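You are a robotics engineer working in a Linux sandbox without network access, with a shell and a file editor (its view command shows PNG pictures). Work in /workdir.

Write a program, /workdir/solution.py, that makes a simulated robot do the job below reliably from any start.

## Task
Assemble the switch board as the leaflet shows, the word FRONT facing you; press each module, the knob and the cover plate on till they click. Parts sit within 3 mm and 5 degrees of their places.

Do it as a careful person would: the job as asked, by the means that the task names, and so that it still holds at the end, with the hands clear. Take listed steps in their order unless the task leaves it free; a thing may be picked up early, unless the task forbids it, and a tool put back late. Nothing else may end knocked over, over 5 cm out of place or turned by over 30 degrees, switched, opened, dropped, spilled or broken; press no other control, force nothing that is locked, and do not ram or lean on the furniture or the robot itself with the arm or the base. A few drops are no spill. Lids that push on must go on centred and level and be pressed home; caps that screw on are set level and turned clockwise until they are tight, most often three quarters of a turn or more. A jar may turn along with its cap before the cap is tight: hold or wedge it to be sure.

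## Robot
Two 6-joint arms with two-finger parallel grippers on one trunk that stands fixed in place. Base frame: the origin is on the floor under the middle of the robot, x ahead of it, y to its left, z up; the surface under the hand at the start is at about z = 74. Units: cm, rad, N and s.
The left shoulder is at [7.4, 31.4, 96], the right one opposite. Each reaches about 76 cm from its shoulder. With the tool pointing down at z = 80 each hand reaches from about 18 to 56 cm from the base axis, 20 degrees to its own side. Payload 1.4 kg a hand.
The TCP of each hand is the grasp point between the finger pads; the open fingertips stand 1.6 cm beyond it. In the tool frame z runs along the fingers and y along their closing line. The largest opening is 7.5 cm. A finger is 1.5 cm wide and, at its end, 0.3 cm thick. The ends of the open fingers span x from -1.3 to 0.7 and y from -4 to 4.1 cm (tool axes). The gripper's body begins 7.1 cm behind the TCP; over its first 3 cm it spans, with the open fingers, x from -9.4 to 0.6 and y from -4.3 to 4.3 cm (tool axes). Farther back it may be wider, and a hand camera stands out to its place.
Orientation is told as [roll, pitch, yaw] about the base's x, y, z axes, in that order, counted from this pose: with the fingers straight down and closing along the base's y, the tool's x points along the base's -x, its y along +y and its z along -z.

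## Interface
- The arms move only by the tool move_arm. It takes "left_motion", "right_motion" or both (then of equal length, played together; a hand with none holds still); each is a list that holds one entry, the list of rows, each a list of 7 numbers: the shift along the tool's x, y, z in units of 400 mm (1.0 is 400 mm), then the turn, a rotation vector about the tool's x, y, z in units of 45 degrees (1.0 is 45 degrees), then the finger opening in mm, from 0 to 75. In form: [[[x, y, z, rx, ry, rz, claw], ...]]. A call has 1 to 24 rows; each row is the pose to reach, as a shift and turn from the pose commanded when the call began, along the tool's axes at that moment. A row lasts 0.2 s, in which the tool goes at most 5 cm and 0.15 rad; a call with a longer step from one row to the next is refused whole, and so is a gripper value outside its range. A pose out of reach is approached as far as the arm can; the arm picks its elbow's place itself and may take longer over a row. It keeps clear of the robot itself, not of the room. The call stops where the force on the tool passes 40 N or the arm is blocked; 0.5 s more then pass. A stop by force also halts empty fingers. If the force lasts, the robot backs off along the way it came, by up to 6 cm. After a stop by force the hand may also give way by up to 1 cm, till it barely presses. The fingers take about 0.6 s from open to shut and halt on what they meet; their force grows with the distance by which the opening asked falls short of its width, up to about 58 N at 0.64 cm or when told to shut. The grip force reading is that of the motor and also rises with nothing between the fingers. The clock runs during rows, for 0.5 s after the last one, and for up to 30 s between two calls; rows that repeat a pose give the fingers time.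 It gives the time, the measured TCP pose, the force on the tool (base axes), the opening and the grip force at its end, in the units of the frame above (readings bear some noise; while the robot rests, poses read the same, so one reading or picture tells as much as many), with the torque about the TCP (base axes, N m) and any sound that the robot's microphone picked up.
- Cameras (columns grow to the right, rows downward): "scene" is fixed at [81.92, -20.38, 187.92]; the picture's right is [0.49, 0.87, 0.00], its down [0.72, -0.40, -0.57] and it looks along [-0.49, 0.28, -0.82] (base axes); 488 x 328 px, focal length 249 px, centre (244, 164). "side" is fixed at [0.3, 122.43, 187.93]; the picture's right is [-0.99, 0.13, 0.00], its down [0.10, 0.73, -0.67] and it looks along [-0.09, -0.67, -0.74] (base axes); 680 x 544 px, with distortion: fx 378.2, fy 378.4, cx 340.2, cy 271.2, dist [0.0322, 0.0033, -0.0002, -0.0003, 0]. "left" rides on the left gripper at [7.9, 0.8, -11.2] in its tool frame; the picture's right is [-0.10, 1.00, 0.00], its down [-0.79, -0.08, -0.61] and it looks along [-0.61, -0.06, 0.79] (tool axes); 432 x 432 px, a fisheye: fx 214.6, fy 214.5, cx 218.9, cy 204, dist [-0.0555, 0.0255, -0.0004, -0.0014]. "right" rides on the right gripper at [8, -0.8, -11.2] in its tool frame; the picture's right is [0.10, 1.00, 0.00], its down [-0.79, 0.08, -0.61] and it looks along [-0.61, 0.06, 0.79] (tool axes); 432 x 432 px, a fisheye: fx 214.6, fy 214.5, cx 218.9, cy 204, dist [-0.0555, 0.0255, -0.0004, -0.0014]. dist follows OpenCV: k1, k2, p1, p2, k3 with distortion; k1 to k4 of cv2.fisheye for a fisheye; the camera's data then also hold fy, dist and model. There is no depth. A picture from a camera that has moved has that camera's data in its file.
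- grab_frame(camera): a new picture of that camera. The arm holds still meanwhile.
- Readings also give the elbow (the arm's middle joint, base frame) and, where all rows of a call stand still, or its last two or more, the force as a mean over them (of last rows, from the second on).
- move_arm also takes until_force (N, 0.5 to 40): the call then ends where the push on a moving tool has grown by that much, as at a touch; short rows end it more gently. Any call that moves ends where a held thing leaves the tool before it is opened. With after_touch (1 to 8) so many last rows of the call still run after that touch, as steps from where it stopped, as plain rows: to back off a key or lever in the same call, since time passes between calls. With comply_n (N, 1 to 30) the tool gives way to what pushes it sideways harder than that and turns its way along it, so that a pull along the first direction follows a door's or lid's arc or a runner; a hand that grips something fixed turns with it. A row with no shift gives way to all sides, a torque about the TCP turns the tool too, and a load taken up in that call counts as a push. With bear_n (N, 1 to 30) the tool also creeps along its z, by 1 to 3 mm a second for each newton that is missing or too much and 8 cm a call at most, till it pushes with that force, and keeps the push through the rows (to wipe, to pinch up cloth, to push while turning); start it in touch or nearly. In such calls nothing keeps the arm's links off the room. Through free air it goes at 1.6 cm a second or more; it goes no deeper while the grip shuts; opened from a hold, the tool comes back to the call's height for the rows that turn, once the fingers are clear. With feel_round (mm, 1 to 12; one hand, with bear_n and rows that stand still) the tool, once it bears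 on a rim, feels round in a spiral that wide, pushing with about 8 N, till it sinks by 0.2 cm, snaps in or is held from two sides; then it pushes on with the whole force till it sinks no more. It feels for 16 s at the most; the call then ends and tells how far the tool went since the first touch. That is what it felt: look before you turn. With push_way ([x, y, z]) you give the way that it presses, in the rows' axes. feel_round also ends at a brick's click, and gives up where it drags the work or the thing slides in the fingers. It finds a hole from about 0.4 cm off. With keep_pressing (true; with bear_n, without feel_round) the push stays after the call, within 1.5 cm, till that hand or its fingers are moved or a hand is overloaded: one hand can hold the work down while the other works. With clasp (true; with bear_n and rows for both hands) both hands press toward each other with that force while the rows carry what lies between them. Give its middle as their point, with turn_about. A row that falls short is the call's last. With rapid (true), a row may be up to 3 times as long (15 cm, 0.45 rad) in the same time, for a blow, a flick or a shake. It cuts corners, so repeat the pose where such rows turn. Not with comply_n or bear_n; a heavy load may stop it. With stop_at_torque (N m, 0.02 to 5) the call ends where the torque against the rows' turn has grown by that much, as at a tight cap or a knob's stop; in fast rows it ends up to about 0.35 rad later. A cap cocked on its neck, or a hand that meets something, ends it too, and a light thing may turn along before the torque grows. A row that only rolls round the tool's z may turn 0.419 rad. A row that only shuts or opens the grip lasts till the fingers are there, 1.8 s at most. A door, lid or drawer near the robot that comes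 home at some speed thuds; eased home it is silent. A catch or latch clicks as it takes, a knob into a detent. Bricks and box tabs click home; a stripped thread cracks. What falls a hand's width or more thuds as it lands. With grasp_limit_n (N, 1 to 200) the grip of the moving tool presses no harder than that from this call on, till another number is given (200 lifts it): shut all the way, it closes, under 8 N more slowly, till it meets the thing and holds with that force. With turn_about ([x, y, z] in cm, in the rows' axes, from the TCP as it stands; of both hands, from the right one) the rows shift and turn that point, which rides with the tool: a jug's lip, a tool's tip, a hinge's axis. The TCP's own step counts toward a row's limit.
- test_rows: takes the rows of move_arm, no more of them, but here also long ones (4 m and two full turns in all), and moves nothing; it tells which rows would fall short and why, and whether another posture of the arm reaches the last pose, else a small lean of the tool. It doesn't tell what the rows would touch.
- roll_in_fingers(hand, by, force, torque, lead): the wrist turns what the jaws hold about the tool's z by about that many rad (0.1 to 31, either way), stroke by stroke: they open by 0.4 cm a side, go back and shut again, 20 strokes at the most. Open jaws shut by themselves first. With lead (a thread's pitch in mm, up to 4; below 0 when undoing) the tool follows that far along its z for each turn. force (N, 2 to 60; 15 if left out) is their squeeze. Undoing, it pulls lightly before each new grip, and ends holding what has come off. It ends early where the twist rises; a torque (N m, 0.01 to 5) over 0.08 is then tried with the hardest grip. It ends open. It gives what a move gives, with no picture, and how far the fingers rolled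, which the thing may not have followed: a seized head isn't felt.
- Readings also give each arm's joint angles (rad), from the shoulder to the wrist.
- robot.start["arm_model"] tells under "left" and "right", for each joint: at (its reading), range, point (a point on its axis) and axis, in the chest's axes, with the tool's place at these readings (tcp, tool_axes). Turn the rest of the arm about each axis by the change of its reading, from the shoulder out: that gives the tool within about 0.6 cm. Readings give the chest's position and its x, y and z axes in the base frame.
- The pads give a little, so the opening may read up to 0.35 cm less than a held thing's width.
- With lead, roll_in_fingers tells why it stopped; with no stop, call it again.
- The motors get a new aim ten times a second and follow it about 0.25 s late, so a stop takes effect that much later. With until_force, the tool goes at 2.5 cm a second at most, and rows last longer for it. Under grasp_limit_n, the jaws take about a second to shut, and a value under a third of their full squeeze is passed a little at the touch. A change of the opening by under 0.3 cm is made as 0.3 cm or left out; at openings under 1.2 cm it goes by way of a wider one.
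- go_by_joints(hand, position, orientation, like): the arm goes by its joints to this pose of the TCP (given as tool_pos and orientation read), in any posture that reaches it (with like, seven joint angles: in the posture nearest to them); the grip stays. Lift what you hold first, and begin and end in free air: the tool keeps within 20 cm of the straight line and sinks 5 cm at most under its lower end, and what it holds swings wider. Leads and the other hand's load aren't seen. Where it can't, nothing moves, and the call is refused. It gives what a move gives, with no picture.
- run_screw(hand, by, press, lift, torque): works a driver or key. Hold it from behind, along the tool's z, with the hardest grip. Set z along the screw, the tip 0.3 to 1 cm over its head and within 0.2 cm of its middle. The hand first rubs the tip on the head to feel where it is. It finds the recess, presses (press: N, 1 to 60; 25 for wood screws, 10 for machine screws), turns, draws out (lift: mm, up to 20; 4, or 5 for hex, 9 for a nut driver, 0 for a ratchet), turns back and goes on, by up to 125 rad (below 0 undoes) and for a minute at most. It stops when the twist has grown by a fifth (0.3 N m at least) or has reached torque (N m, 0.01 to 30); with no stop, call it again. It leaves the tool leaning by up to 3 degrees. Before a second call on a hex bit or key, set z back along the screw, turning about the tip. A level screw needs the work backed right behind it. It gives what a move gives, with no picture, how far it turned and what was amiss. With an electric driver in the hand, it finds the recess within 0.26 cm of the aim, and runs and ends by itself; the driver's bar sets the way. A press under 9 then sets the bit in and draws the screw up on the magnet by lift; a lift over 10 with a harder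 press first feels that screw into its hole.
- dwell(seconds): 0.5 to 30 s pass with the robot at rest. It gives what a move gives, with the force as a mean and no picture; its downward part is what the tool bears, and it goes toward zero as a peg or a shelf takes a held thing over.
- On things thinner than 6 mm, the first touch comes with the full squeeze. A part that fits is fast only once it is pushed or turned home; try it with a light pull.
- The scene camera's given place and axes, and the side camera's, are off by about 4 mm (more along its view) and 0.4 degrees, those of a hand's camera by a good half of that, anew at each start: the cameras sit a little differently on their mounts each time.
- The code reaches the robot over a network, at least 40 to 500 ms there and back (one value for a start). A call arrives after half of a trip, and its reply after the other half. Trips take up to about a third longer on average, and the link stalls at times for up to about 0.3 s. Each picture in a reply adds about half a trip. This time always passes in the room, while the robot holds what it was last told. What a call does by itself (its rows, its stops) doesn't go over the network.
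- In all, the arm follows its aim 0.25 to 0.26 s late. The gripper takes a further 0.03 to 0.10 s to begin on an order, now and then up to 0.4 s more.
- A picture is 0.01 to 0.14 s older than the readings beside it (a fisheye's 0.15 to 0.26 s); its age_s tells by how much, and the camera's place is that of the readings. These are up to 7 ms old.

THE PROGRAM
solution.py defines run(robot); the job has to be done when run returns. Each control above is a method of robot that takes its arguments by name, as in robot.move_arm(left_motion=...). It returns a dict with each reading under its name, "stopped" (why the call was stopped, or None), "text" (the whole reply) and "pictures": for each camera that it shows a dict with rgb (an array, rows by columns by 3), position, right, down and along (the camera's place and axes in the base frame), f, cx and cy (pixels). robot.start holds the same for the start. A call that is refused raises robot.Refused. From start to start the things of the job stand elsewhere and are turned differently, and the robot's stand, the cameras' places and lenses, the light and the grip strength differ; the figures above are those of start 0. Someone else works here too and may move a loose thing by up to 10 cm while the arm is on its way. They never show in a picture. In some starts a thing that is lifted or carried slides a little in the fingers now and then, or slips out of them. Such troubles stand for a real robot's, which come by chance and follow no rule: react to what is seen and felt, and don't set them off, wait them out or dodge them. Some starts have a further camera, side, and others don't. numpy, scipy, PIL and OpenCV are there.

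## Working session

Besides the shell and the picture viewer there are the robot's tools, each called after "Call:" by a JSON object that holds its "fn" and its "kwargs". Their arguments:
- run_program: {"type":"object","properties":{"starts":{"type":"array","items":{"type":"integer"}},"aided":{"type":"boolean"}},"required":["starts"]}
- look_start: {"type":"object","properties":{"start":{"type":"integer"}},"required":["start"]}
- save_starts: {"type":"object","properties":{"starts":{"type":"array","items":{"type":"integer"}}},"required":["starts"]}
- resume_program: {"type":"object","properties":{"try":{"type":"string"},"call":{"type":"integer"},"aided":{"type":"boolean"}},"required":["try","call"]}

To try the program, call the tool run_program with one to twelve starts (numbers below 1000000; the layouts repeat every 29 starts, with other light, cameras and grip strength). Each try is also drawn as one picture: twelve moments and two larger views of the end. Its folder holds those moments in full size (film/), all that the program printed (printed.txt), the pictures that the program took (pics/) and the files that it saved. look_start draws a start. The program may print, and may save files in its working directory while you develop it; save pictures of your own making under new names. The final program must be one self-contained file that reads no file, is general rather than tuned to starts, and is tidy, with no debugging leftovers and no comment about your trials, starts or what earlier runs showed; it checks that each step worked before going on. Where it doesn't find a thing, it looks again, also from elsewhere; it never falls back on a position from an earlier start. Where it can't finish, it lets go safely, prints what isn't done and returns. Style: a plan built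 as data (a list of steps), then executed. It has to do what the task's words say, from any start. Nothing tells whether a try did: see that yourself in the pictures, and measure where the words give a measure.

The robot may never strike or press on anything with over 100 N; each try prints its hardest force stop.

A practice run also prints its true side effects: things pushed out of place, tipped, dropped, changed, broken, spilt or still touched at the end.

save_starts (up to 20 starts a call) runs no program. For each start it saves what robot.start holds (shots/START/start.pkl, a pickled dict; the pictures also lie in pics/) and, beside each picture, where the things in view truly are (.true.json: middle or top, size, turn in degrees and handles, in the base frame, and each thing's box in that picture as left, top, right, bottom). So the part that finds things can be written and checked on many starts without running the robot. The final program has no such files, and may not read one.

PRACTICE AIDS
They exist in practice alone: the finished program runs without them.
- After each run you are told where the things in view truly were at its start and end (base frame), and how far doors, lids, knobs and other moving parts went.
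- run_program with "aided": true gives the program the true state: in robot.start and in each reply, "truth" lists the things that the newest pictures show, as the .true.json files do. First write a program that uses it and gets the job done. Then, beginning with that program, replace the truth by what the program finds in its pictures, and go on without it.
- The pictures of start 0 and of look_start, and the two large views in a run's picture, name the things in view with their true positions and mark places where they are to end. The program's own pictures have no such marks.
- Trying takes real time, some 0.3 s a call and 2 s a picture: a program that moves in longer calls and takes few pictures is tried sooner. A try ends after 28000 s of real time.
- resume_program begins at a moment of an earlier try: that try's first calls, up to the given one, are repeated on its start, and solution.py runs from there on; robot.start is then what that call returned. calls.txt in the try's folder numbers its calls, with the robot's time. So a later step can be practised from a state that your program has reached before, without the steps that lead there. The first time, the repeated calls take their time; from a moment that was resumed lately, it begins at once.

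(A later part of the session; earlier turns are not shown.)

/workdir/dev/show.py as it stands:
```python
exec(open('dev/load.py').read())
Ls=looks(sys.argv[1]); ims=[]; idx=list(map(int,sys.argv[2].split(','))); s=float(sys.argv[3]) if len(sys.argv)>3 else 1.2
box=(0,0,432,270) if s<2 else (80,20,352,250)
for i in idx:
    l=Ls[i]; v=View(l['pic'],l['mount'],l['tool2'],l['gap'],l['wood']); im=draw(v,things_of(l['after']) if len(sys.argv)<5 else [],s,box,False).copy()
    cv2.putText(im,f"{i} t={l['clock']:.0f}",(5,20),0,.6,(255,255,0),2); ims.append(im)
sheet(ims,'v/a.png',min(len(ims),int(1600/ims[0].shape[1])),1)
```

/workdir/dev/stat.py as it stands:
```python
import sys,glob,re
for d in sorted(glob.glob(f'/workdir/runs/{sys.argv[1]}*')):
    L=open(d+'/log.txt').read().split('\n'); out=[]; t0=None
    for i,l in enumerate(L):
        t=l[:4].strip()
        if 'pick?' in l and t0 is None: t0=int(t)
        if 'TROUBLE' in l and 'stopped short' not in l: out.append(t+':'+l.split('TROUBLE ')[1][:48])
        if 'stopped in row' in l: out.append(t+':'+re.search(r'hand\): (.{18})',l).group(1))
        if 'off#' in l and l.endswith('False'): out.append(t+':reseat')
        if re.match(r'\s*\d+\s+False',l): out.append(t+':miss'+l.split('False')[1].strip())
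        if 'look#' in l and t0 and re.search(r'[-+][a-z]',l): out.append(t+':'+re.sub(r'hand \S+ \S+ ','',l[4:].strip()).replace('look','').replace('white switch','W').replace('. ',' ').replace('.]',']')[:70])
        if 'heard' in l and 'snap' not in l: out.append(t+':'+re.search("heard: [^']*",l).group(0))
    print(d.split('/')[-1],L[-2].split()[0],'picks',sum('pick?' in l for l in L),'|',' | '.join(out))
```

Call:
{"fn": "run_program", "kwargs": {"starts": [310,311,312,313,314,315,316,317,318,319,320,321]}}

```text
start 310: the program ran to its end; ended at 1249 s after 629 calls; force stops 0; side effects: none; picture: runs/055_start310/film.png
truly, at the start (base frame, cm): switch board frame middle [55.8, -4.6, 76.0], turned -99.0 degrees; white switch module middle [52.4, 24.0, 76.1], turned -89.0 degrees; white switch module middle [44.1, 29.9, 76.1], turned -89.0 degrees; black blank module middle [42.6, 12.5, 75.4], turned 102.0 degrees; white switch module middle [52.6, 11.0, 75.5], turned 45.0 degrees; fan regulator module middle [60.5, 29.1, 76.5], turned -89.0 degrees; green pilot light module middle [50.8, 16.9, 75.4], turned -82.0 degrees; red switch module middle [33.9, 39.9, 75.1], turned 101.0 degrees; three-pin outlet module middle [60.7, 20.6, 76.0], turned -89.0 degrees; white switch module middle [45.1, 22.2, 75.5], turned -125.0 degrees; black blank module middle [52.3, 30.0, 76.0], turned -89.0 degrees; round fan knob middle [60.8, 12.1, 75.2], turned -89.0 degrees; brown cover plate middle [53.1, -28.6, 76.6], turned -89.0 degrees; yellow t-shirt middle [40.4, 71.7, 76.8], its own corners (two of the hem, then the upper outer ends) [[38.1, 66.6, 74.1], [32.6, 76.8, 74.2], [32.2, 76.1, 74.2], [45.1, 69.3, 74.1]], the middle of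 its top edge [46.2, 76.5, 74.5], 19% lying open; cover tray middle [53.1, -28.6, 75.1], turned -89.0 degrees; module tray middle [52.5, 21.0, 74.7], turned -89.0 degrees
truly, at the end (base frame, cm): switch board frame middle [30.8, 6.1, 76.0], turned -90.0 degrees; white switch module middle [34.6, 9.5, 77.5], turned -90.0 degrees; white switch module middle [34.6, 11.7, 77.6], turned 90.0 degrees; black blank module middle [26.9, 0.5, 77.5], turned 90.0 degrees; white switch module middle [34.6, 5.0, 77.6], turned 90.0 degrees; fan regulator module middle [34.6, 1.6, 78.0], turned 90.0 degrees; green pilot light module middle [26.9, 11.8, 77.5], turned 90.0 degrees; red switch module middle [26.9, 9.5, 77.6], turned 90.0 degrees; three-pin outlet module middle [26.9, 6.2, 77.5], turned -90.0 degrees; white switch module middle [26.9, 2.8, 77.6], turned 89.0 degrees; black blank module middle [34.6, 7.2, 77.5], turned 90.0 degrees; round fan knob middle [34.6, 1.6, 80.0], turned -74.0 degrees; brown cover plate middle [30.8, 6.1, 78.4], turned -91.0 degrees; yellow t-shirt middle [40.4, 71.7, 76.8], its own corners (two of the hem, then the upper outer ends) [[38.1, 66.6, 74.1], [32.6, 76.8, 74.2], [32.2, 76.1, 74.2], [45.1, 69.3, 74.1]], the middle of its top edge [46.2, 76.5, 74.5], 19% lying open; cover tray middle [53.1, -28.6, 75.1], turned -89.0 degrees; module tray middle [52.4, 21.0, 74.7], turned -89.0 degrees
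The switch board is assembled.

start 311: the program ran to its end; ended at 1140 s after 594 calls; force stops 0; side effects: none; picture: runs/055_start311/film.png
truly, at the start (base frame, cm): switch board frame middle [52.5, -1.4, 76.0], turned -81.0 degrees; white switch module middle [52.9, 28.0, 76.1], turned -91.0 degrees; white switch module middle [44.8, 34.1, 76.1], turned -91.0 degrees; black blank module middle [46.4, 22.9, 75.4], turned -120.0 degrees; white switch module middle [50.6, 14.2, 75.5], turned 94.0 degrees; fan regulator module middle [61.2, 32.9, 76.5], turned -91.0 degrees; green pilot light module middle [44.5, 16.1, 76.0], turned -91.0 degrees; red switch module middle [52.8, 22.0, 76.1], turned -91.0 degrees; three-pin outlet module middle [61.0, 24.4, 76.0], turned -91.0 degrees; white switch module middle [44.7, 28.1, 76.1], turned -91.0 degrees; black blank module middle [51.4, 35.8, 75.4], turned -99.0 degrees; round fan knob middle [61.9, 17.6, 75.2], turned -122.0 degrees; brown cover plate middle [53.4, -25.5, 76.6], turned -89.0 degrees; yellow t-shirt middle [40.4, 76.7, 76.8], its own corners (two of the hem, then the upper outer ends) [[38.1, 71.6, 74.1], [32.6, 81.8, 74.2], [32.2, 81.1, 74.2], [45.1, 74.3, 74.1]], the middle of its top edge [46.2, 81.5, 74.5], 19% lying open; cover tray middle [53.4, -25.5, 75.1], turned -89.0 degrees; module tray middle [52.8, 25.0, 74.7], turned -91.0 degrees
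truly, at the end (base frame, cm): switch board frame middle [30.9, 6.7, 76.0], turned -89.0 degrees; white switch module middle [34.7, 10.1, 77.5], turned 91.0 degrees; white switch module middle [34.7, 5.6, 77.6], turned 91.0 degrees; black blank module middle [34.7, 7.9, 77.4], turned 91.0 degrees; white switch module middle [27.0, 3.3, 77.6], turned 91.0 degrees; fan regulator module middle [34.8, 2.3, 78.0], turned 91.0 degrees; green pilot light module middle [27.0, 12.3, 77.4], turned 91.0 degrees; red switch module middle [27.0, 10.0, 77.6], turned -89.0 degrees; three-pin outlet module middle [27.0, 6.7, 77.5], turned -89.0 degrees; white switch module middle [34.6, 12.4, 77.5], turned 91.0 degrees; black blank module middle [27.1, 1.0, 77.5], turned 91.0 degrees; round fan knob middle [34.8, 2.3, 80.0], turned -61.0 degrees; brown cover plate middle [30.9, 6.7, 78.4], turned 90.0 degrees; cover tray middle [53.4, -25.5, 75.1], turned -89.0 degrees; module tray middle [52.8, 25.0, 74.7], turned -91.0 degrees; yellow t-shirt middle [40.4, 76.7, 76.8], its own corners (two of the hem, then the upper outer ends) [[38.1, 71.6, 74.1], [32.6, 81.8, 74.2], [32.2, 81.1, 74.2], [45.1, 74.3, 74.1]], the middle of its top edge [46.2, 81.5, 74.5], 19% lying open
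The switch board is assembled.

start 312: the program ran to its end; ended at 1433 s after 722 calls; force stops 1, the hardest at 40 N; side effects: none; picture: runs/055_start312/film.png
truly, at the start (base frame, cm): switch board frame middle [53.5, -10.2, 76.0], turned 164.0 degrees; white switch module middle [52.8, 19.8, 76.1], turned -90.0 degrees; white switch module middle [40.2, 32.4, 75.1], turned -84.0 degrees; black blank module middle [44.5, 5.7, 75.4], turned 93.0 degrees; white switch module middle [52.8, 7.8, 76.1], turned -90.0 degrees; fan regulator module middle [61.0, 24.8, 76.5], turned -90.0 degrees; green pilot light module middle [61.7, 11.4, 75.4], turned -89.0 degrees; red switch module middle [49.6, 12.1, 75.5], turned 96.0 degrees; three-pin outlet module middle [61.0, 16.3, 76.0], turned -90.0 degrees; white switch module middle [45.3, 16.3, 75.5], turned -60.0 degrees; black blank module middle [49.7, 27.8, 75.4], turned 77.0 degrees; round fan knob middle [61.0, 7.8, 75.2], turned -90.0 degrees; brown cover plate middle [53.3, -36.6, 76.6], turned -88.0 degrees; yellow t-shirt middle [40.4, 66.7, 76.8], its own corners (two of the hem, then the upper outer ends) [[38.1, 61.6, 74.1], [32.6, 71.8, 74.2], [32.2, 71.1, 74.2], [45.1, 64.3, 74.1]], the middle of its top edge [46.2, 71.5, 74.5], 19% lying open; module tray middle [52.8, 16.8, 74.7], turned -90.0 degrees
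truly, at the end (base frame, cm): switch board frame middle [31.1, 6.5, 76.0], turned -90.0 degrees; white switch module middle [34.9, 12.2, 77.5], turned -90.0 degrees; white switch module middle [27.1, 3.2, 77.5], turned 90.0 degrees; black blank module middle [34.9, 7.7, 77.4], turned 90.0 degrees; white switch module middle [34.9, 5.4, 77.5], turned -90.0 degrees; fan regulator module middle [34.9, 2.0, 78.0], turned 90.0 degrees; green pilot light module middle [27.2, 12.2, 77.4], turned 90.0 degrees; red switch module middle [27.2, 9.9, 77.6], turned 90.0 degrees; three-pin outlet module middle [27.2, 6.6, 77.5], turned -90.0 degrees; white switch module middle [34.9, 9.9, 77.6], turned 91.0 degrees; black blank module middle [27.1, 0.9, 77.5], turned 90.0 degrees; round fan knob middle [34.9, 2.0, 80.0], turned 89.0 degrees; brown cover plate middle [31.1, 6.5, 78.4], turned -90.0 degrees; yellow t-shirt middle [40.4, 66.7, 76.8], its own corners (two of the hem, then the upper outer ends) [[38.1, 61.6, 74.1], [32.6, 71.8, 74.2], [32.2, 71.1, 74.2], [45.1, 64.3, 74.1]], the middle of its top edge [46.2, 71.5, 74.5], 19% lying open; cover tray middle [53.3, -36.6, 75.1], turned -88.0 degrees; module tray middle [52.8, 16.8, 74.7], turned -90.0 degrees
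The switch board is assembled.

start 313: the program ran to its end; ended at 1081 s after 517 calls; force stops 0; side effects: none; picture: runs/055_start313/film.png
truly, at the start (base frame, cm): switch board frame middle [51.9, -0.6, 76.0], turned -89.0 degrees; white switch module middle [53.2, 26.8, 76.1], turned -91.0 degrees; white switch module middle [43.9, 34.0, 75.5], turned -59.0 degrees; black blank module middle [44.9, 20.9, 76.0], turned -91.0 degrees; white switch module middle [53.0, 14.8, 76.1], turned -91.0 degrees; fan regulator module middle [59.3, 34.2, 76.5], turned 176.0 degrees; green pilot light module middle [44.8, 14.9, 76.0], turned -91.0 degrees; red switch module middle [53.1, 20.8, 76.1], turned -91.0 degrees; three-pin outlet module middle [61.4, 24.8, 76.0], turned 38.0 degrees; white switch module middle [45.0, 26.9, 76.1], turned -91.0 degrees; black blank module middle [53.3, 32.8, 76.0], turned -91.0 degrees; round fan knob middle [61.2, 14.6, 75.2], turned -91.0 degrees; brown cover plate middle [52.4, -29.5, 76.6], turned -99.0 degrees; module tray middle [53.1, 23.8, 74.7], turned -91.0 degrees; cover tray middle [52.4, -29.5, 75.1], turned -99.0 degrees
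truly, at the end (base frame, cm): switch board frame middle [31.0, 6.7, 76.0], turned -89.0 degrees; white switch module middle [34.7, 10.2, 77.5], turned 91.0 degrees; white switch module middle [27.2, 3.3, 77.6], turned 91.0 degrees; black blank module middle [34.8, 7.9, 77.5], turned -89.0 degrees; white switch module middle [34.9, 5.7, 77.6], turned 90.0 degrees; fan regulator module middle [34.9, 2.3, 78.0], turned 91.0 degrees; green pilot light module middle [27.0, 12.3, 77.4], turned -89.0 degrees; red switch module middle [27.0, 10.0, 77.5], turned 91.0 degrees; three-pin outlet module middle [27.1, 6.6, 77.5], turned -89.0 degrees; white switch module middle [34.7, 12.4, 77.6], turned 91.0 degrees; black blank module middle [27.2, 1.0, 77.4], turned -89.0 degrees; round fan knob middle [34.9, 2.3, 80.0], turned -3.0 degrees; brown cover plate middle [31.0, 6.7, 78.4], turned -89.0 degrees; cover tray middle [52.3, -29.5, 75.1], turned -99.0 degrees; yellow t-shirt middle [40.4, 71.7, 76.8], its own corners (two of the hem, then the upper outer ends) [[38.1, 66.6, 74.1], [32.6, 76.8, 74.2], [32.2, 76.1, 74.2], [45.1, 69.3, 74.1]], the middle of its top edge [46.2, 76.5, 74.5], 19% lying open; module tray middle [53.1, 23.8, 74.7], turned -91.0 degrees
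The switch board is assembled.

start 314: the program ran to its end; ended at 1514 s after 748 calls; force stops 0; side effects: none; picture: runs/055_start314/film.png
truly, at the start (base frame, cm): switch board frame middle [49.2, -8.9, 76.0], turned -85.0 degrees; white switch module middle [43.7, 5.4, 75.5], turned -89.0 degrees; white switch module middle [43.7, 23.9, 75.5], turned 104.0 degrees; black blank module middle [52.5, 13.9, 75.4], turned -45.0 degrees; white switch module middle [52.8, 7.8, 76.1], turned -90.0 degrees; fan regulator module middle [61.0, 24.8, 76.5], turned -90.0 degrees; green pilot light module middle [44.8, 15.9, 75.4], turned 91.0 degrees; red switch module middle [34.8, 35.0, 75.1], turned 60.0 degrees; three-pin outlet module middle [62.2, 17.0, 76.0], turned 119.0 degrees; white switch module middle [44.6, 19.8, 76.1], turned -90.0 degrees; black blank module middle [52.9, 27.8, 75.4], turned 105.0 degrees; round fan knob middle [59.0, 8.1, 75.2], turned 28.0 degrees; brown cover plate middle [53.0, -33.3, 76.6], turned -91.0 degrees; yellow t-shirt middle [40.4, 66.7, 76.8], its own corners (two of the hem, then the upper outer ends) [[38.1, 61.6, 74.1], [32.6, 71.8, 74.2], [32.2, 71.1, 74.2], [45.1, 64.3, 74.1]], the middle of its top edge [46.2, 71.5, 74.5], 19% lying open; cover tray middle [53.0, -33.3, 75.1], turned -91.0 degrees
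truly, at the end (base frame, cm): switch board frame middle [31.0, 7.2, 76.0], turned -90.0 degrees; white switch module middle [34.9, 6.1, 77.6], turned 90.0 degrees; white switch module middle [34.2, 44.1, 75.1], turned 90.0 degrees; black blank module middle [34.8, 8.4, 77.5], turned 90.0 degrees; white switch module middle [34.8, 10.6, 77.6], turned -90.0 degrees; fan regulator module middle [34.8, 2.8, 78.0], turned 90.0 degrees; green pilot light module middle [27.1, 12.9, 77.5], turned 90.0 degrees; red switch module middle [27.1, 10.6, 77.6], turned 90.0 degrees; three-pin outlet module middle [27.1, 7.2, 77.5], turned -90.0 degrees; white switch module middle [34.8, 12.9, 77.6], turned -90.0 degrees; black blank module middle [52.9, 27.8, 75.4], turned 105.0 degrees; round fan knob middle [59.0, 8.1, 75.2], turned 28.0 degrees; brown cover plate middle [53.0, -33.3, 76.6], turned -91.0 degrees; yellow t-shirt middle [40.4, 66.7, 76.8], its own corners (two of the hem, then the upper outer ends) [[38.1, 61.6, 74.1], [32.6, 71.8, 74.2], [32.2, 71.1, 74.2], [45.1, 64.3, 74.1]], the middle of its top edge [46.2, 71.5, 74.5], 19% lying open; cover tray middle [53.0, -33.3, 75.1], turned -91.0 degrees; module tray middle [52.8, 16.8, 74.7], turned -90.0 degrees
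Stopped, as the white switch is nowhere to be seen. Not done: white switch, blank, knob, cover

start 315: the program ran to its end; ended at 1111 s after 639 calls; force stops 0; side effects: none; picture: runs/055_start315/film.png
truly, at the start (base frame, cm): switch board frame middle [55.6, -3.4, 76.0], turned -163.0 degrees; white switch module middle [54.4, 23.8, 75.5], turned -144.0 degrees; white switch module middle [43.5, 32.2, 75.5], turned -144.0 degrees; black blank module middle [46.9, 18.7, 75.4], turned 85.0 degrees; white switch module middle [52.8, 12.8, 76.1], turned -90.0 degrees; fan regulator module middle [61.0, 29.8, 76.5], turned -90.0 degrees; green pilot light module middle [44.6, 12.8, 76.0], turned -90.0 degrees; red switch module middle [52.8, 18.8, 76.1], turned -90.0 degrees; three-pin outlet module middle [61.0, 21.3, 76.0], turned -90.0 degrees; white switch module middle [43.3, 26.1, 75.5], turned 12.0 degrees; black blank module middle [48.6, 25.0, 75.4], turned -85.0 degrees; round fan knob middle [61.4, 15.3, 75.2], turned -24.0 degrees; brown cover plate middle [52.2, -33.8, 76.6], turned -97.0 degrees; yellow t-shirt middle [40.4, 71.7, 76.8], its own corners (two of the hem, then the upper outer ends) [[38.1, 66.6, 74.1], [32.6, 76.8, 74.2], [32.2, 76.1, 74.2], [45.1, 69.3, 74.1]], the middle of its top edge [46.2, 76.5, 74.5], 19% lying open; cover tray middle [52.2, -33.8, 75.1], turned -97.0 degrees
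truly, at the end (base frame, cm): switch board frame middle [30.7, 6.3, 76.0], turned -90.0 degrees; white switch module middle [26.8, 3.0, 77.6], turned 90.0 degrees; white switch module middle [34.5, 9.7, 77.6], turned 90.0 degrees; black blank module middle [26.8, 0.7, 77.4], turned 90.0 degrees; white switch module middle [34.6, 12.0, 77.6], turned -90.0 degrees; fan regulator module middle [34.5, 1.8, 78.0], turned 90.0 degrees; green pilot light module middle [26.9, 12.0, 77.5], turned -90.0 degrees; red switch module middle [26.9, 9.7, 77.6], turned 90.0 degrees; three-pin outlet module middle [26.8, 6.4, 77.5], turned -90.0 degrees; white switch module middle [34.5, 5.2, 77.6], turned 90.0 degrees; black blank module middle [34.5, 7.5, 77.5], turned 90.0 degrees; round fan knob middle [34.5, 1.8, 80.0], turned 34.0 degrees; brown cover plate middle [30.7, 6.3, 78.4], turned 89.0 degrees; cover tray middle [52.2, -33.8, 75.1], turned -97.0 degrees; yellow t-shirt middle [40.4, 71.7, 76.8], its own corners (two of the hem, then the upper outer ends) [[38.1, 66.6, 74.1], [32.6, 76.8, 74.2], [32.2, 76.1, 74.2], [45.1, 69.3, 74.1]], the middle of its top edge [46.2, 76.5, 74.5], 19% lying open; module tray middle [52.8, 21.8, 74.7], turned -90.0 degrees
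The switch board is assembled.

start 316: the program ran to its end; ended at 1324 s after 710 calls; force stops 0; side effects: none; picture: runs/055_start316/film.png
truly, at the start (base frame, cm): switch board frame middle [49.7, 2.0, 76.0], turned 83.0 degrees; white switch module middle [54.1, 30.8, 75.5], turned 29.0 degrees; white switch module middle [55.6, 37.2, 75.5], turned -152.0 degrees; black blank module middle [61.8, 37.6, 75.4], turned 123.0 degrees; white switch module middle [46.8, 18.4, 75.5], turned 159.0 degrees; fan regulator module middle [61.0, 29.8, 76.5], turned -89.0 degrees; green pilot light module middle [42.3, 17.1, 75.4], turned 179.0 degrees; red switch module middle [52.8, 23.8, 76.1], turned -90.0 degrees; three-pin outlet module middle [61.4, 23.7, 76.0], turned 93.0 degrees; white switch module middle [44.6, 29.8, 76.1], turned -90.0 degrees; black blank module middle [52.5, 18.7, 75.4], turned -101.0 degrees; round fan knob middle [61.0, 17.8, 75.2], turned -90.0 degrees; brown cover plate middle [52.3, -22.7, 76.6], turned -88.0 degrees; module tray middle [52.8, 26.8, 74.7], turned -90.0 degrees; cover tray middle [52.3, -22.7, 75.1], turned -88.0 degrees
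truly, at the end (base frame, cm): switch board frame middle [30.6, 7.5, 76.0], turned -92.0 degrees; white switch module middle [34.6, 10.7, 77.6], turned 88.0 degrees; white switch module middle [26.6, 4.3, 77.6], turned 87.0 degrees; black blank module middle [26.5, 2.0, 77.5], turned 87.0 degrees; white switch module middle [34.3, 6.2, 77.5], turned 87.0 degrees; fan regulator module middle [34.2, 2.8, 78.0], turned 88.0 degrees; green pilot light module middle [26.9, 13.2, 77.4], turned 87.0 degrees; red switch module middle [26.9, 11.0, 77.6], turned -93.0 degrees; three-pin outlet module middle [26.7, 7.6, 77.5], turned -93.0 degrees; white switch module middle [34.7, 12.9, 77.6], turned 88.0 degrees; black blank module middle [34.4, 8.4, 77.4], turned 87.0 degrees; round fan knob middle [34.2, 2.8, 80.0], turned 32.0 degrees; brown cover plate middle [30.6, 7.5, 78.4], turned 88.0 degrees; module tray middle [52.6, 27.0, 74.7], turned -90.0 degrees; cover tray middle [52.3, -22.7, 75.1], turned -88.0 degrees; yellow t-shirt middle [40.4, 76.7, 76.8], its own corners (two of the hem, then the upper outer ends) [[38.1, 71.6, 74.1], [32.6, 81.8, 74.2], [32.2, 81.1, 74.2], [45.1, 74.3, 74.1]], the middle of its top edge [46.2, 81.5, 74.5], 19% lying open
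The switch board is assembled.

start 317: the program ran to its end; ended at 1121 s after 621 calls; force stops 0; side effects: none; picture: runs/055_start317/film.png
truly, at the start (base frame, cm): switch board frame middle [52.9, -14.2, 76.0], turned 164.0 degrees; white switch module middle [53.0, 14.8, 76.1], turned -94.0 degrees; white switch module middle [43.6, 21.7, 75.5], turned 172.0 degrees; black blank module middle [45.8, 8.3, 75.4], turned 51.0 degrees; white switch module middle [52.2, 2.9, 76.1], turned -94.0 degrees; fan regulator module middle [61.6, 19.2, 76.5], turned -94.0 degrees; green pilot light module middle [44.0, 3.5, 76.0], turned -94.0 degrees; red switch module middle [54.2, 9.5, 75.5], turned -106.0 degrees; three-pin outlet module middle [61.8, 6.8, 76.0], turned 110.0 degrees; white switch module middle [45.7, 14.4, 75.5], turned 64.0 degrees; black blank module middle [53.5, 20.8, 76.0], turned -94.0 degrees; round fan knob middle [61.2, -0.6, 75.2], turned 56.0 degrees; brown cover plate middle [53.2, -39.2, 76.6], turned -94.0 degrees; yellow t-shirt middle [40.4, 61.7, 76.8], its own corners (two of the hem, then the upper outer ends) [[38.1, 56.6, 74.1], [32.6, 66.8, 74.2], [32.2, 66.1, 74.2], [45.1, 59.3, 74.1]], the middle of its top edge [46.2, 66.5, 74.5], 19% lying open; cover tray middle [53.2, -39.2, 75.1], turned -94.0 degrees; module tray middle [52.8, 11.9, 74.7], turned -94.0 degrees
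truly, at the end (base frame, cm): switch board frame middle [30.8, 5.9, 76.0], turned -90.0 degrees; white switch module middle [34.6, 11.6, 77.6], turned -90.0 degrees; white switch module middle [34.6, 4.8, 77.6], turned 90.0 degrees; black blank module middle [27.0, 0.3, 77.5], turned 90.0 degrees; white switch module middle [27.0, 2.5, 77.6], turned 90.0 degrees; fan regulator module middle [34.7, 1.5, 78.0], turned 90.0 degrees; green pilot light module middle [26.9, 11.5, 77.5], turned -90.0 degrees; red switch module middle [26.9, 9.3, 77.6], turned 90.0 degrees; three-pin outlet module middle [26.9, 5.9, 77.5], turned -90.0 degrees; white switch module middle [34.6, 9.3, 77.6], turned 90.0 degrees; black blank module middle [34.6, 7.1, 77.5], turned 90.0 degrees; round fan knob middle [34.7, 1.5, 80.0], turned -94.0 degrees; brown cover plate middle [30.8, 5.9, 78.4], turned -89.0 degrees; yellow t-shirt middle [40.4, 61.7, 76.8], its own corners (two of the hem, then the upper outer ends) [[38.1, 56.6, 74.1], [32.6, 66.8, 74.2], [32.2, 66.1, 74.2], [45.1, 59.3, 74.1]], the middle of its top edge [46.2, 66.5, 74.5], 19% lying open; cover tray middle [53.2, -39.2, 75.1], turned -94.0 degrees
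The switch board is assembled.

start 318: the program ran to its end; ended at 2552 s after 943 calls; force stops 1, the hardest at 42 N; side effects: none; picture: runs/055_start318/film.png
truly, at the start (base frame, cm): switch board frame middle [45.1, -2.8, 76.0], turned -176.0 degrees; white switch module middle [54.7, 26.1, 75.5], turned -117.0 degrees; white switch module middle [44.6, 30.8, 76.1], turned -90.0 degrees; black blank module middle [44.6, 18.8, 76.0], turned -90.0 degrees; white switch module middle [52.8, 12.8, 76.1], turned -90.0 degrees; fan regulator module middle [61.0, 29.8, 76.5], turned -90.0 degrees; green pilot light module middle [44.6, 12.8, 76.0], turned -90.0 degrees; red switch module middle [52.8, 18.8, 76.1], turned -90.0 degrees; three-pin outlet module middle [60.6, 18.9, 76.0], turned -163.0 degrees; white switch module middle [44.6, 24.8, 76.1], turned -90.0 degrees; black blank module middle [51.7, 44.4, 75.0], turned 96.0 degrees; round fan knob middle [61.0, 12.8, 75.2], turned -90.0 degrees; brown cover plate middle [52.5, -26.2, 76.6], turned -91.0 degrees; yellow t-shirt middle [40.4, 71.7, 76.8], its own corners (two of the hem, then the upper outer ends) [[38.1, 66.6, 74.1], [32.6, 76.8, 74.2], [32.2, 76.1, 74.2], [45.1, 69.3, 74.1]], the middle of its top edge [46.2, 76.5, 74.5], 19% lying open; cover tray middle [52.5, -26.2, 75.1], turned -91.0 degrees; module tray middle [52.8, 21.8, 74.7], turned -90.0 degrees
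truly, at the end (base frame, cm): switch board frame middle [30.3, 5.9, 76.0], turned -91.0 degrees; white switch module middle [26.5, 2.6, 77.5], turned 89.0 degrees; white switch module middle [34.3, 11.5, 77.5], turned 89.0 degrees; black blank module middle [34.2, 7.0, 77.4], turned -91.0 degrees; white switch module middle [34.2, 4.8, 77.5], turned 89.0 degrees; fan regulator module middle [34.1, 1.4, 78.0], turned 89.0 degrees; green pilot light module middle [26.6, 11.6, 77.5], turned -91.0 degrees; red switch module middle [26.6, 9.4, 77.6], turned 89.0 degrees; three-pin outlet module middle [26.5, 6.0, 77.5], turned -91.0 degrees; white switch module middle [34.3, 9.3, 77.6], turned -90.0 degrees; black blank module middle [26.5, 0.4, 77.5], turned 89.0 degrees; round fan knob middle [34.1, 1.4, 80.1], turned -168.0 degrees; brown cover plate middle [52.5, -26.2, 76.6], turned -91.0 degrees; yellow t-shirt middle [40.4, 71.7, 76.8], its own corners (two of the hem, then the upper outer ends) [[38.1, 66.6, 74.1], [32.6, 76.8, 74.2], [32.2, 76.1, 74.2], [45.1, 69.3, 74.1]], the middle of its top edge [46.2, 76.5, 74.5], 19% lying open; cover tray middle [52.5, -26.2, 75.1], turned -91.0 degrees; module tray middle [52.8, 21.8, 74.7], turned -90.0 degrees
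Stopped, as the knob could not be got hold of. Not done: knob, cover

start 319: the program ran to its end; ended at 1094 s after 573 calls; force stops 0; side effects: none; picture: runs/055_start319/film.png
truly, at the start (base frame, cm): switch board frame middle [55.9, 6.1, 76.0], turned -7.0 degrees; white switch module middle [52.8, 34.8, 76.1], turned -90.0 degrees; white switch module middle [31.5, 44.0, 75.1], turned 68.0 degrees; black blank module middle [44.6, 28.8, 76.0], turned -90.0 degrees; white switch module middle [50.8, 21.5, 75.5], turned 45.0 degrees; fan regulator module middle [61.4, 41.2, 76.5], turned 147.0 degrees; green pilot light module middle [44.6, 22.8, 76.0], turned -90.0 degrees; red switch module middle [52.8, 28.8, 76.1], turned -90.0 degrees; three-pin outlet module middle [61.0, 31.3, 76.0], turned -90.0 degrees; white switch module middle [44.6, 34.8, 76.1], turned -90.0 degrees; black blank module middle [52.8, 40.8, 76.0], turned -90.0 degrees; round fan knob middle [59.5, 20.3, 75.2], turned 59.0 degrees; brown cover plate middle [52.3, -20.5, 76.6], turned -95.0 degrees; cover tray middle [52.3, -20.5, 75.1], turned -95.0 degrees; yellow t-shirt middle [40.4, 81.7, 76.8], its own corners (two of the hem, then the upper outer ends) [[38.1, 76.6, 74.1], [32.6, 86.8, 74.2], [32.2, 86.1, 74.2], [45.1, 79.3, 74.1]], the middle of its top edge [46.2, 86.5, 74.5], 19% lying open; module tray middle [52.8, 31.8, 74.7], turned -90.0 degrees
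truly, at the end (base frame, cm): switch board frame middle [31.2, 7.6, 76.0], turned -91.0 degrees; white switch module middle [35.0, 10.9, 77.6], turned -91.0 degrees; white switch module middle [35.0, 6.4, 77.5], turned 89.0 degrees; black blank module middle [35.0, 8.7, 77.4], turned 89.0 degrees; white switch module middle [27.2, 4.2, 77.5], turned 89.0 degrees; fan regulator module middle [35.0, 3.0, 78.0], turned 90.0 degrees; green pilot light module middle [27.4, 13.2, 77.5], turned 89.0 degrees; red switch module middle [27.3, 11.0, 77.5], turned 89.0 degrees; three-pin outlet module middle [27.3, 7.6, 77.5], turned -90.0 degrees; white switch module middle [35.1, 13.2, 77.6], turned 90.0 degrees; black blank module middle [27.2, 2.0, 77.4], turned -91.0 degrees; round fan knob middle [35.0, 3.0, 80.0], turned -15.0 degrees; brown cover plate middle [31.2, 7.6, 78.4], turned -91.0 degrees; module tray middle [52.8, 31.8, 74.7], turned -90.0 degrees; cover tray middle [52.3, -20.5, 75.1], turned -95.0 degrees; yellow t-shirt middle [40.4, 81.7, 76.8], its own corners (two of the hem, then the upper outer ends) [[38.1, 76.6, 74.1], [32.6, 86.8, 74.2], [32.2, 86.1, 74.2], [45.1, 79.3, 74.1]], the middle of its top edge [46.2, 86.5, 74.5], 19% lying open
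The switch board is assembled.

start 320: the program ran to its end; ended at 1431 s after 664 calls; force stops 0; side effects: none; picture: runs/055_start320/film.png
truly, at the start (base frame, cm): switch board frame middle [46.1, -3.1, 76.0], turned 177.0 degrees; white switch module middle [52.8, 24.8, 76.1], turned -90.0 degrees; white switch module middle [44.6, 30.8, 76.1], turned -90.0 degrees; black blank module middle [41.7, 39.0, 75.0], turned 104.0 degrees; white switch module middle [50.7, 11.3, 75.5], turned 79.0 degrees; fan regulator module middle [61.0, 29.8, 76.5], turned -90.0 degrees; green pilot light module middle [44.6, 12.8, 76.0], turned -90.0 degrees; red switch module middle [52.8, 18.8, 76.1], turned -90.0 degrees; three-pin outlet module middle [61.0, 21.3, 76.0], turned -90.0 degrees; white switch module middle [47.9, 17.8, 75.5], turned 13.0 degrees; black blank module middle [43.3, 23.3, 75.4], turned -98.0 degrees; round fan knob middle [62.8, 13.4, 75.2], turned -36.0 degrees; brown cover plate middle [52.5, -29.3, 76.6], turned -87.0 degrees; module tray middle [52.8, 21.8, 74.7], turned -90.0 degrees; cover tray middle [52.5, -29.3, 75.1], turned -87.0 degrees
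truly, at the end (base frame, cm): switch board frame middle [31.0, 6.0, 76.0], turned -91.0 degrees; white switch module middle [34.8, 9.3, 77.5], turned -91.0 degrees; white switch module middle [34.8, 11.6, 77.5], turned 89.0 degrees; black blank module middle [34.8, 7.1, 77.5], turned 89.0 degrees; white switch module middle [34.8, 4.8, 77.6], turned 89.0 degrees; fan regulator module middle [34.7, 1.4, 78.0], turned 89.0 degrees; green pilot light module middle [27.2, 11.7, 77.5], turned -91.0 degrees; red switch module middle [27.1, 9.4, 77.6], turned 89.0 degrees; three-pin outlet module middle [27.1, 6.0, 77.5], turned -91.0 degrees; white switch module middle [27.0, 2.7, 77.5], turned 89.0 degrees; black blank module middle [27.1, 0.4, 77.5], turned 89.0 degrees; round fan knob middle [34.7, 1.4, 80.0], turned 35.0 degrees; brown cover plate middle [31.0, 6.0, 78.4], turned -91.0 degrees; cover tray middle [52.5, -29.3, 75.1], turned -87.0 degrees; yellow t-shirt middle [40.4, 71.7, 76.8], its own corners (two of the hem, then the upper outer ends) [[38.1, 66.6, 74.1], [32.6, 76.8, 74.2], [32.2, 76.1, 74.2], [45.1, 69.3, 74.1]], the middle of its top edge [46.2, 76.5, 74.5], 19% lying open; module tray middle [52.8, 21.8, 74.7], turned -90.0 degrees
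The switch board is assembled.

start 321: the program ran to its end; ended at 1232 s after 667 calls; force stops 1, the hardest at 40 N; side effects: none; picture: runs/055_start321/film.png
truly, at the start (base frame, cm): switch board frame middle [53.0, -7.8, 76.0], turned -81.0 degrees; white switch module middle [49.9, 26.6, 75.5], turned -4.0 degrees; white switch module middle [45.1, 26.6, 76.1], turned -91.0 degrees; black blank module middle [60.8, 10.5, 75.4], turned 107.0 degrees; white switch module middle [49.0, 7.5, 75.5], turned -24.0 degrees; fan regulator module middle [60.3, 24.1, 76.5], turned -74.0 degrees; green pilot light module middle [46.5, 14.4, 75.4], turned -24.0 degrees; red switch module middle [53.2, 16.7, 75.5], turned -66.0 degrees; three-pin outlet module middle [61.3, 16.7, 76.0], turned -91.0 degrees; white switch module middle [44.9, 20.6, 76.1], turned -91.0 degrees; black blank module middle [43.4, 9.0, 75.4], turned 70.0 degrees; round fan knob middle [62.7, 5.4, 75.2], turned 159.0 degrees; brown cover plate middle [52.7, -33.4, 76.6], turned -88.0 degrees; yellow t-shirt middle [40.4, 66.7, 76.8], its own corners (two of the hem, then the upper outer ends) [[38.1, 61.6, 74.1], [32.6, 71.8, 74.2], [32.2, 71.1, 74.2], [45.1, 64.3, 74.1]], the middle of its top edge [46.2, 71.5, 74.5], 19% lying open; cover tray middle [52.7, -33.4, 75.1], turned -88.0 degrees
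truly, at the end (base frame, cm): switch board frame middle [31.0, 6.2, 76.0], turned -91.0 degrees; white switch module middle [34.8, 5.0, 77.5], turned 88.0 degrees; white switch module middle [34.9, 9.5, 77.5], turned 88.0 degrees; black blank module middle [27.1, 0.7, 77.5], turned 88.0 degrees; white switch module middle [27.1, 3.0, 77.5], turned 88.0 degrees; fan regulator module middle [34.7, 1.6, 78.0], turned 89.0 degrees; green pilot light module middle [27.3, 12.0, 77.4], turned 88.0 degrees; red switch module middle [27.3, 9.7, 77.5], turned 88.0 degrees; three-pin outlet module middle [27.2, 6.3, 77.5], turned -91.0 degrees; white switch module middle [35.0, 11.8, 77.6], turned -91.0 degrees; black blank module middle [34.9, 7.3, 77.5], turned 88.0 degrees; round fan knob middle [34.7, 1.6, 80.0], turned 125.0 degrees; brown cover plate middle [31.0, 6.2, 78.4], turned -92.0 degrees; yellow t-shirt middle [40.4, 66.7, 76.8], its own corners (two of the hem, then the upper outer ends) [[38.1, 61.6, 74.1], [32.6, 71.8, 74.2], [32.2, 71.1, 74.2], [45.1, 64.3, 74.1]], the middle of its top edge [46.2, 71.5, 74.5], 19% lying open; cover tray middle [52.7, -33.4, 75.1], turned -88.0 degrees; module tray middle [53.1, 17.4, 74.7], turned -91.0 degrees
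The switch board is assembled.
```

```bash
cd /workdir; python3 dev/stat.py 055 | cut -c1-900
```

```text
055_start310 1249 picks 24 | 76:#11 -blank[43 13] +blank[43 15] | 599:reseat | 790:reseat | 903:reseat
055_start311 1140 picks 23 | 
055_start312 1433 picks 28 | 136:the force on the t | 876:reseat | 1313:the arm was blocke | 1316:the cover did not click | 1341:the arm was blocke | 1345:the cover did not click
055_start313 1081 picks 19 | 374:miss[4.41, 6.6]
055_start314 1514 picks 32 | 237:#39 -W[44  5] | 261:#43 +W[44  5] | 530:#90 -blank[53 28] +blank[53 28] | 841:reseat | 951:reseat | 992:#172 -W[35 44] | 992:miss[5.71, 1.56] | 999:#173 +W[34 44] | 1007:#174 -W[34 44] | 1007:miss[5.71, 1.56] | 1014:#175 +W[34 44] | 1021:#176 -W[34 44] | 1021:miss[5.71, 1.56] | 1029:#177 +W[34 44] | 1036:#178 -W[34 44] | 1036:miss[5.71, 1.56] | 1043:#179 +W[34 44] | 1051:#180 -W[34 44] | 1051:miss[5.71, 1.56] | 1058:#181 +W[34 44] | 1066:#182 -W[34 44] | 1066:miss[5.71, 1.56] | 1073:#183 +W[34 44] | 1080:#184 -W[34 44] | 1080:miss[5.71, 1.56] | 1125:the white switch is nowhere to be seen | 1172:the white switch is nowhere to be seen | 1216:the white switch is nowhere to be seen | 1224:#214 +W[35 44] | 1232:#215 -W[35 44] | 1232:miss[5.71, 1.56] | 1277:the white switch is nowhere to be seen | 1286:#226 +W[35 44] | 1293:#227 -W[35 44] | 1293:miss[5.71, 1.56
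055_start315 1111 picks 27 | 44:miss[]
055_start316 1324 picks 29 | 758:reseat | 863:reseat
055_start317 1120 picks 24 | 106:reseat
055_start318 2552 picks 58 | 426:reseat | 601:reseat | 736:reseat | 959:the force on the t | 963:#163 -knob[35  2] +knob[39 11] | 963:the knob did not click | 966:reseat | 1011:miss[0.0, 3.3] | 1058:miss[0.0, 3.28] | 1106:miss[0.0, 3.28] | 1153:miss[0.0, 3.29] | 1200:miss[0.0, 3.29] | 1247:miss[0.0, 3.28] | 1279:miss[0.0, 3.28] | 1326:#200 -knob[39 10] +knob[39 10] | 1326:miss[0.0, 3.29] | 1326:the knob could not be got hold of | 1330:reseat | 1352:miss[0.0, 3.6] | 1388:miss[0.0, 3.3] | 1426:miss[0.0, 3.3] | 1473:miss[0.0, 3.3] | 1512:miss[0.0, 3.3] | 1548:miss[0.0, 3.3] | 1585:miss[0.0, 3.3] | 1629:miss[0.0, 3.3] | 1629:the knob could not be got hold of | 1631:reseat | 1670:miss[0.0, 3.3] | 1713:miss[0.0, 3.3] | 1752:miss[0.0, 3.3] | 1796:miss[0.0, 3.3] | 1835:miss[0.0, 3.3] | 1879:miss[0.0, 3.3] | 1922:miss[0.0, 3.3] | 1964:miss[0.0, 3.6] | 1964:the knob could not be got hold of | 1967
055_start319 1094 picks 22 | 268:#39 -pilot light[45 23] +pilot light[46 24] | 298:#44 -pilot light[46 24] +pilot light[45 22] | 416:miss[4.4, 6.62] | 477:reseat
055_start320 1431 picks 25 | 144:reseat | 224:reseat | 516:reseat | 1277:reseat | 1292:reseat
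055_start321 1232 picks 28 | 419:the force on the t
```

```bash
cd /workdir; cat runs/055_start318/log.txt | sed -n '/pick? knob/,$p' | cut -c1-200 | head -60
```

```text
 868 pick? knob [61.7 12.2 75.2] up [ 0. -0.  1.] left tilt -30 w 2.7 open 4.9 merit 11.5 [32.28 30.  ] #148 call 455
 885     True 2.58 [ 0.03  0.01 -0.23  0.14  1.11 -0.08]
 899 pick? knob [32.6 30.3 74.9] up [ 0. -0.  1.] left tilt -0 w 2.7 open 4.9 merit 6.2 last #154 call 472
 915     True 2.56 [ 0.   -0.01  0.11 -0.04  2.71  0.  ]
 936    off#162 [-0.07  0.05  0.35  0.34 -0.23 -0.03] True
 959    call 505 stopped in row 2 (left hand): the force on the tool passed its limit at 42 N (the readings are from after the stop); the commanded pose is now the measured one ['stopped in row 2 (lef
 959 TROUBLE the left arm was stopped short
 961 press 0 8 [ 0.23  0.1  -0.95  0.05  0.07 -0.18]
 963   look#163 hand 0.1 0.2 -knob[35.  2.] +knob[39. 11.]
 963 TROUBLE the knob did not click
 963 RECOVER #164 call 508
 966    off#164 [ -9.41   5.12  -3.81  67.88  70.69 -68.42] False
 966 pick? knob [39.5 10.9 75.4] up [-1. -0. -0.] left tilt 15 w 2.7 open 3.3 merit 10.5 [32.51 29.26] #165 call 510
1011     False [0.0, 3.3] 
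1011 pick? knob [39.3 11.  75.4] up [-1. -0. -0.] left tilt 5 w 2.7 open 3.3 merit 8.9 [32.36 29.26] #170 call 524
1058     False [0.0, 3.28] 
1058 pick? knob [39.2 10.9 75.4] up [-1. -0. -0.] left tilt 5 w 2.7 open 3.3 merit 8.6 [32.48 29.26] #175 call 536
1106     False [0.0, 3.28] 
1106 pick? knob [39.3 10.7 75.4] up [-1. -0. -0.] left tilt 5 w 2.7 open 3.3 merit 8.1 [32.62 29.26] #180 call 548
1153     False [0.0, 3.29] 
1153 pick? knob [39.2 10.8 75.4] up [-1.  0. -0.] left tilt 5 w 2.7 open 3.3 merit 8.8 [32.4  29.26] #185 call 560
1200     False [0.0, 3.29] 
1200 pick? knob [39.1 11.3 75.4] up [-1.  0. -0.] left tilt 5 w 2.7 open 3.3 merit 8.6 [32.37 29.26] #190 call 572
1247     False [0.0, 3.28] 
1247 pick? knob [39.1 11.9 75.4] up [-1.  0. -0.] left tilt 5 w 2.7 open 3.3 merit 8.5 [32.43 29.26] #195 call 584
1279     False [0.0, 3.28] 
1279 pick? knob [39.  11.5 74.9] up [0. 0. 1.] left tilt 10 w 2.7 open 3.3 merit 5.2 [32.07 30.  ] #196 call 586
1326   look#200 hand 0.2 0.1 -knob[39. 10.] +knob[39. 10.]
1326     False [0.0, 3.29] 
1326 TROUBLE the knob could not be got hold of
1326 RECOVER #201 call 598
1330    off#201 [-10.12   3.91  -3.84 -70.19  68.79  70.99] False
1330 pick? knob [39.5 10.6 75.4] up [-1.  0.  0.] left tilt 15 w 2.7 open 3.6 merit 9.7 [31.89 29.14] #202 call 600
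1352     False [0.0, 3.6] 
1352 pick? knob [39.3 10.9 75.4] up [-1.  0.  0.] left tilt 15 w 2.7 open 3.3 merit 7.5 [31.97 29.14] #206 call 610
1388     False [0.0, 3.3] 
1388 pick? knob [39.3 11.1 75.4] up [-1. -0.  0.] left tilt 5 w 2.7 open 3.3 merit 6.2 [31.95 29.14] #211 call 622
1426     False [0.0, 3.3] 
1426 pick? knob [39.1 10.8 75.4] up [-1. -0.  0.] left tilt 15 w 2.7 open 3.3 merit -0.9 [31.86 30.25] #216 call 634
1473     False [0.0, 3.3] 
1473 pick? knob [39.3 10.8 75.4] up [-1. -0.  0.] left tilt 15 w 2.7 open 3.3 merit 1.5 [31.93 29.14] #221 call 646
1512     False [0.0, 3.3] 
1512 pick? knob [39.3 10.9 75.4] up [-1. -0.  0.] left tilt 15 w 2.7 open 3.3 merit -0.5 [31.91 29.14] #226 call 658
1548     False [0.0, 3.3] 
1548 pick? knob [39.3 11.  75.4] up [-1. -0.  0.] left tilt 5 w 2.7 open 3.3 merit -2.1 [31.93 29.14] #230 call 668
1585     False [0.0, 3.3] 
1585 pick? knob [39.1 10.9 75.4] up [-1. -0.  0.] left tilt 15 w 2.7 open 3.3 merit -8.8 [31.88 30.25] #234 call 678
1629     False [0.0, 3.3] 
1629 TROUBLE the knob could not be got hold of
1629 RECOVER #238 call 688
1631    off#238 [-10.03   3.85  -3.87 -70.86  68.38  71.52] False
1631 pick? knob [39.4 10.7 75.4] up [-1. -0.  0.] left tilt 5 w 2.7 open 3.3 merit -5.8 [31.93 29.14] #239 call 690
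1670     False [0.0, 3.3] 
1670 pick? knob [39.1 10.7 75.4] up [-1. -0.  0.] left tilt 15 w 2.7 open 3.3 merit -12.6 [31.89 30.25] #243 call 700
1713     False [0.0, 3.3] 
1713 pick? knob [39.3 11.1 75.4] up [-1. -0.  0.] left tilt 5 w 2.7 open 3.3 merit -9.8 [31.97 29.14] #247 call 710
1752     False [0.0, 3.3] 
1752 pick? knob [39.1 11.4 75.4] up [-1. -0.  0.] left tilt 15 w 2.7 open 3.3 merit -16.7 [31.85 30.25] #251 call 720
1796     False [0.0, 3.3] 
1796 pick? knob [39.4 11.  75.4] up [-1. -0.  0.] left tilt 5 w 2.7 open 3.3 merit -13.8 [31.99 29.14] #255 call 730
```

```bash
cd /workdir; python3 dev/show.py 055_start318 160,162,163,164,166,168 1.2; cp v/a.png v/b.png;  python3 dev/show.py 055_start314 171,172,173,174,175,176 1.2; grep -E "press " runs/055_start318/log.txt | cut -c1-120; sed -n '/ 9[0-9][0-9] pick/,$p' runs/055_start314/log.txt | cut -c1-190 | head -30
```

```text
 138 press 1 3 [ 0.07 -0.26 -0.42  0.65  0.22  0.07]
 187 press 1 3 [ 0.01  0.1  -0.41 -0.02 -0.05  0.04]
 236 press 1 3 [ 0.04 -0.22 -0.17  0.45  0.03 -0.22]
 305 press 1 3 [ 0.13 -0.3  -0.37  0.62  0.2   0.1 ]
 394 press 1 4 [ 0.27 -0.26 -0.11  0.16  0.61 -0.13]
 460 press 1 3 [-0.01 -0.06 -0.17  0.11 -0.52  0.21]
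 527 press 1 4 [ 0.07 -0.11 -0.36  0.14 -0.32  0.04]
 635 press 1 3 [ 0.25 -0.31 -0.07  0.45  0.41 -0.09]
 774 press 1 4 [ 0.07  0.06 -0.29 -0.21 -0.18  0.02]
 866 press 1 3 [ 0.25 -0.07 -0.13 -0.05  0.23 -0.06]
 961 press 0 8 [ 0.23  0.1  -0.95  0.05  0.07 -0.18]
 913 pick? outlet [32.9 29.7 75.6] up [-0. -0.  1.] left tilt 0 w 4.5 open 6.7 merit 6.3 last #159 call 473
 930     True 4.42 [-0.03 -0.02 -0.24 -0.25 -0.35 -0.05]
 951    off#166 [-0.02 -0.25  2.17 -0.57  0.48 -0.03] False
 967    off#170 [-0.02  0.02  0.91 -0.21  0.14  0.2 ] True
 983    call 510 None ['heard: snap'] [-0.1, -1.1, 21.3]
 985 press 1 3 [-0.08 -0.15 -0.45  0.29 -0.53  0.08]
 987 MOUNT outlet [ 0.05  0.05  0.94 -0.21  0.04  0.16] board [ 31.21   6.72 -90.19] #171 call 512
 987 pick? white switch [34.5 44.2 75. ] up [-1.   0.   0.1] left tilt 30 w 4.5 open 6.7 merit 11.6 [31.23 30.  ] #172 call 513
 992   look#172 hand 0.0 0.2 -white switch[35. 44.]
 992     False [5.71, 1.56] 
 999   look#173 hand 0.1 0.4 +white switch[34. 44.]
 999 pick? white switch [34.4 44.  75. ] up [-1.   0.   0.1] left tilt 30 w 4.5 open 6.7 merit 11.6 [31.19 30.  ] #174 call 518
1007   look#174 hand 0.1 0.1 -white switch[34. 44.]
1007     False [5.71, 1.56] 
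1014   look#175 hand 0.1 0.4 +white switch[34. 44.]
1014 pick? white switch [34.4 44.  75. ] up [-1.   0.   0.1] left tilt 30 w 4.5 open 6.7 merit 11.6 [31.16 30.  ] #176 call 524
1021   look#176 hand 0.0 0.1 -white switch[34. 44.]
1021     False [5.71, 1.56] 
1029   look#177 hand 0.1 0.3 +white switch[34. 44.]
1029 pick? white switch [34.4 44.  75. ] up [-1.   0.   0.1] left tilt 30 w 4.5 open 6.7 merit 11.6 [31.19 30.  ] #178 call 530
1036   look#178 hand 0.0 0.2 -white switch[34. 44.]
1036     False [5.71, 1.56] 
1043   look#179 hand 0.1 0.3 +white switch[34. 44.]
1043 pick? white switch [34.4 44.  75. ] up [-1.   0.   0.1] left tilt 30 w 4.5 open 6.7 merit 11.6 [31.08 30.  ] #180 call 536
1051   look#180 hand 0.1 0.1 -white switch[34. 44.]
1051     False [5.71, 1.56] 
1058   look#181 hand 0.0 0.2 +white switch[34. 44.]
1058 pick? white switch [34.4 44.  75. ] up [-1.   0.   0.1] left tilt 30 w 4.5 open 6.7 merit 11.6 [31.07 30.  ] #182 call 542
1066   look#182 hand 0.1 0.1 -white switch[34. 44.]
1066     False [5.71, 1.56] 
```

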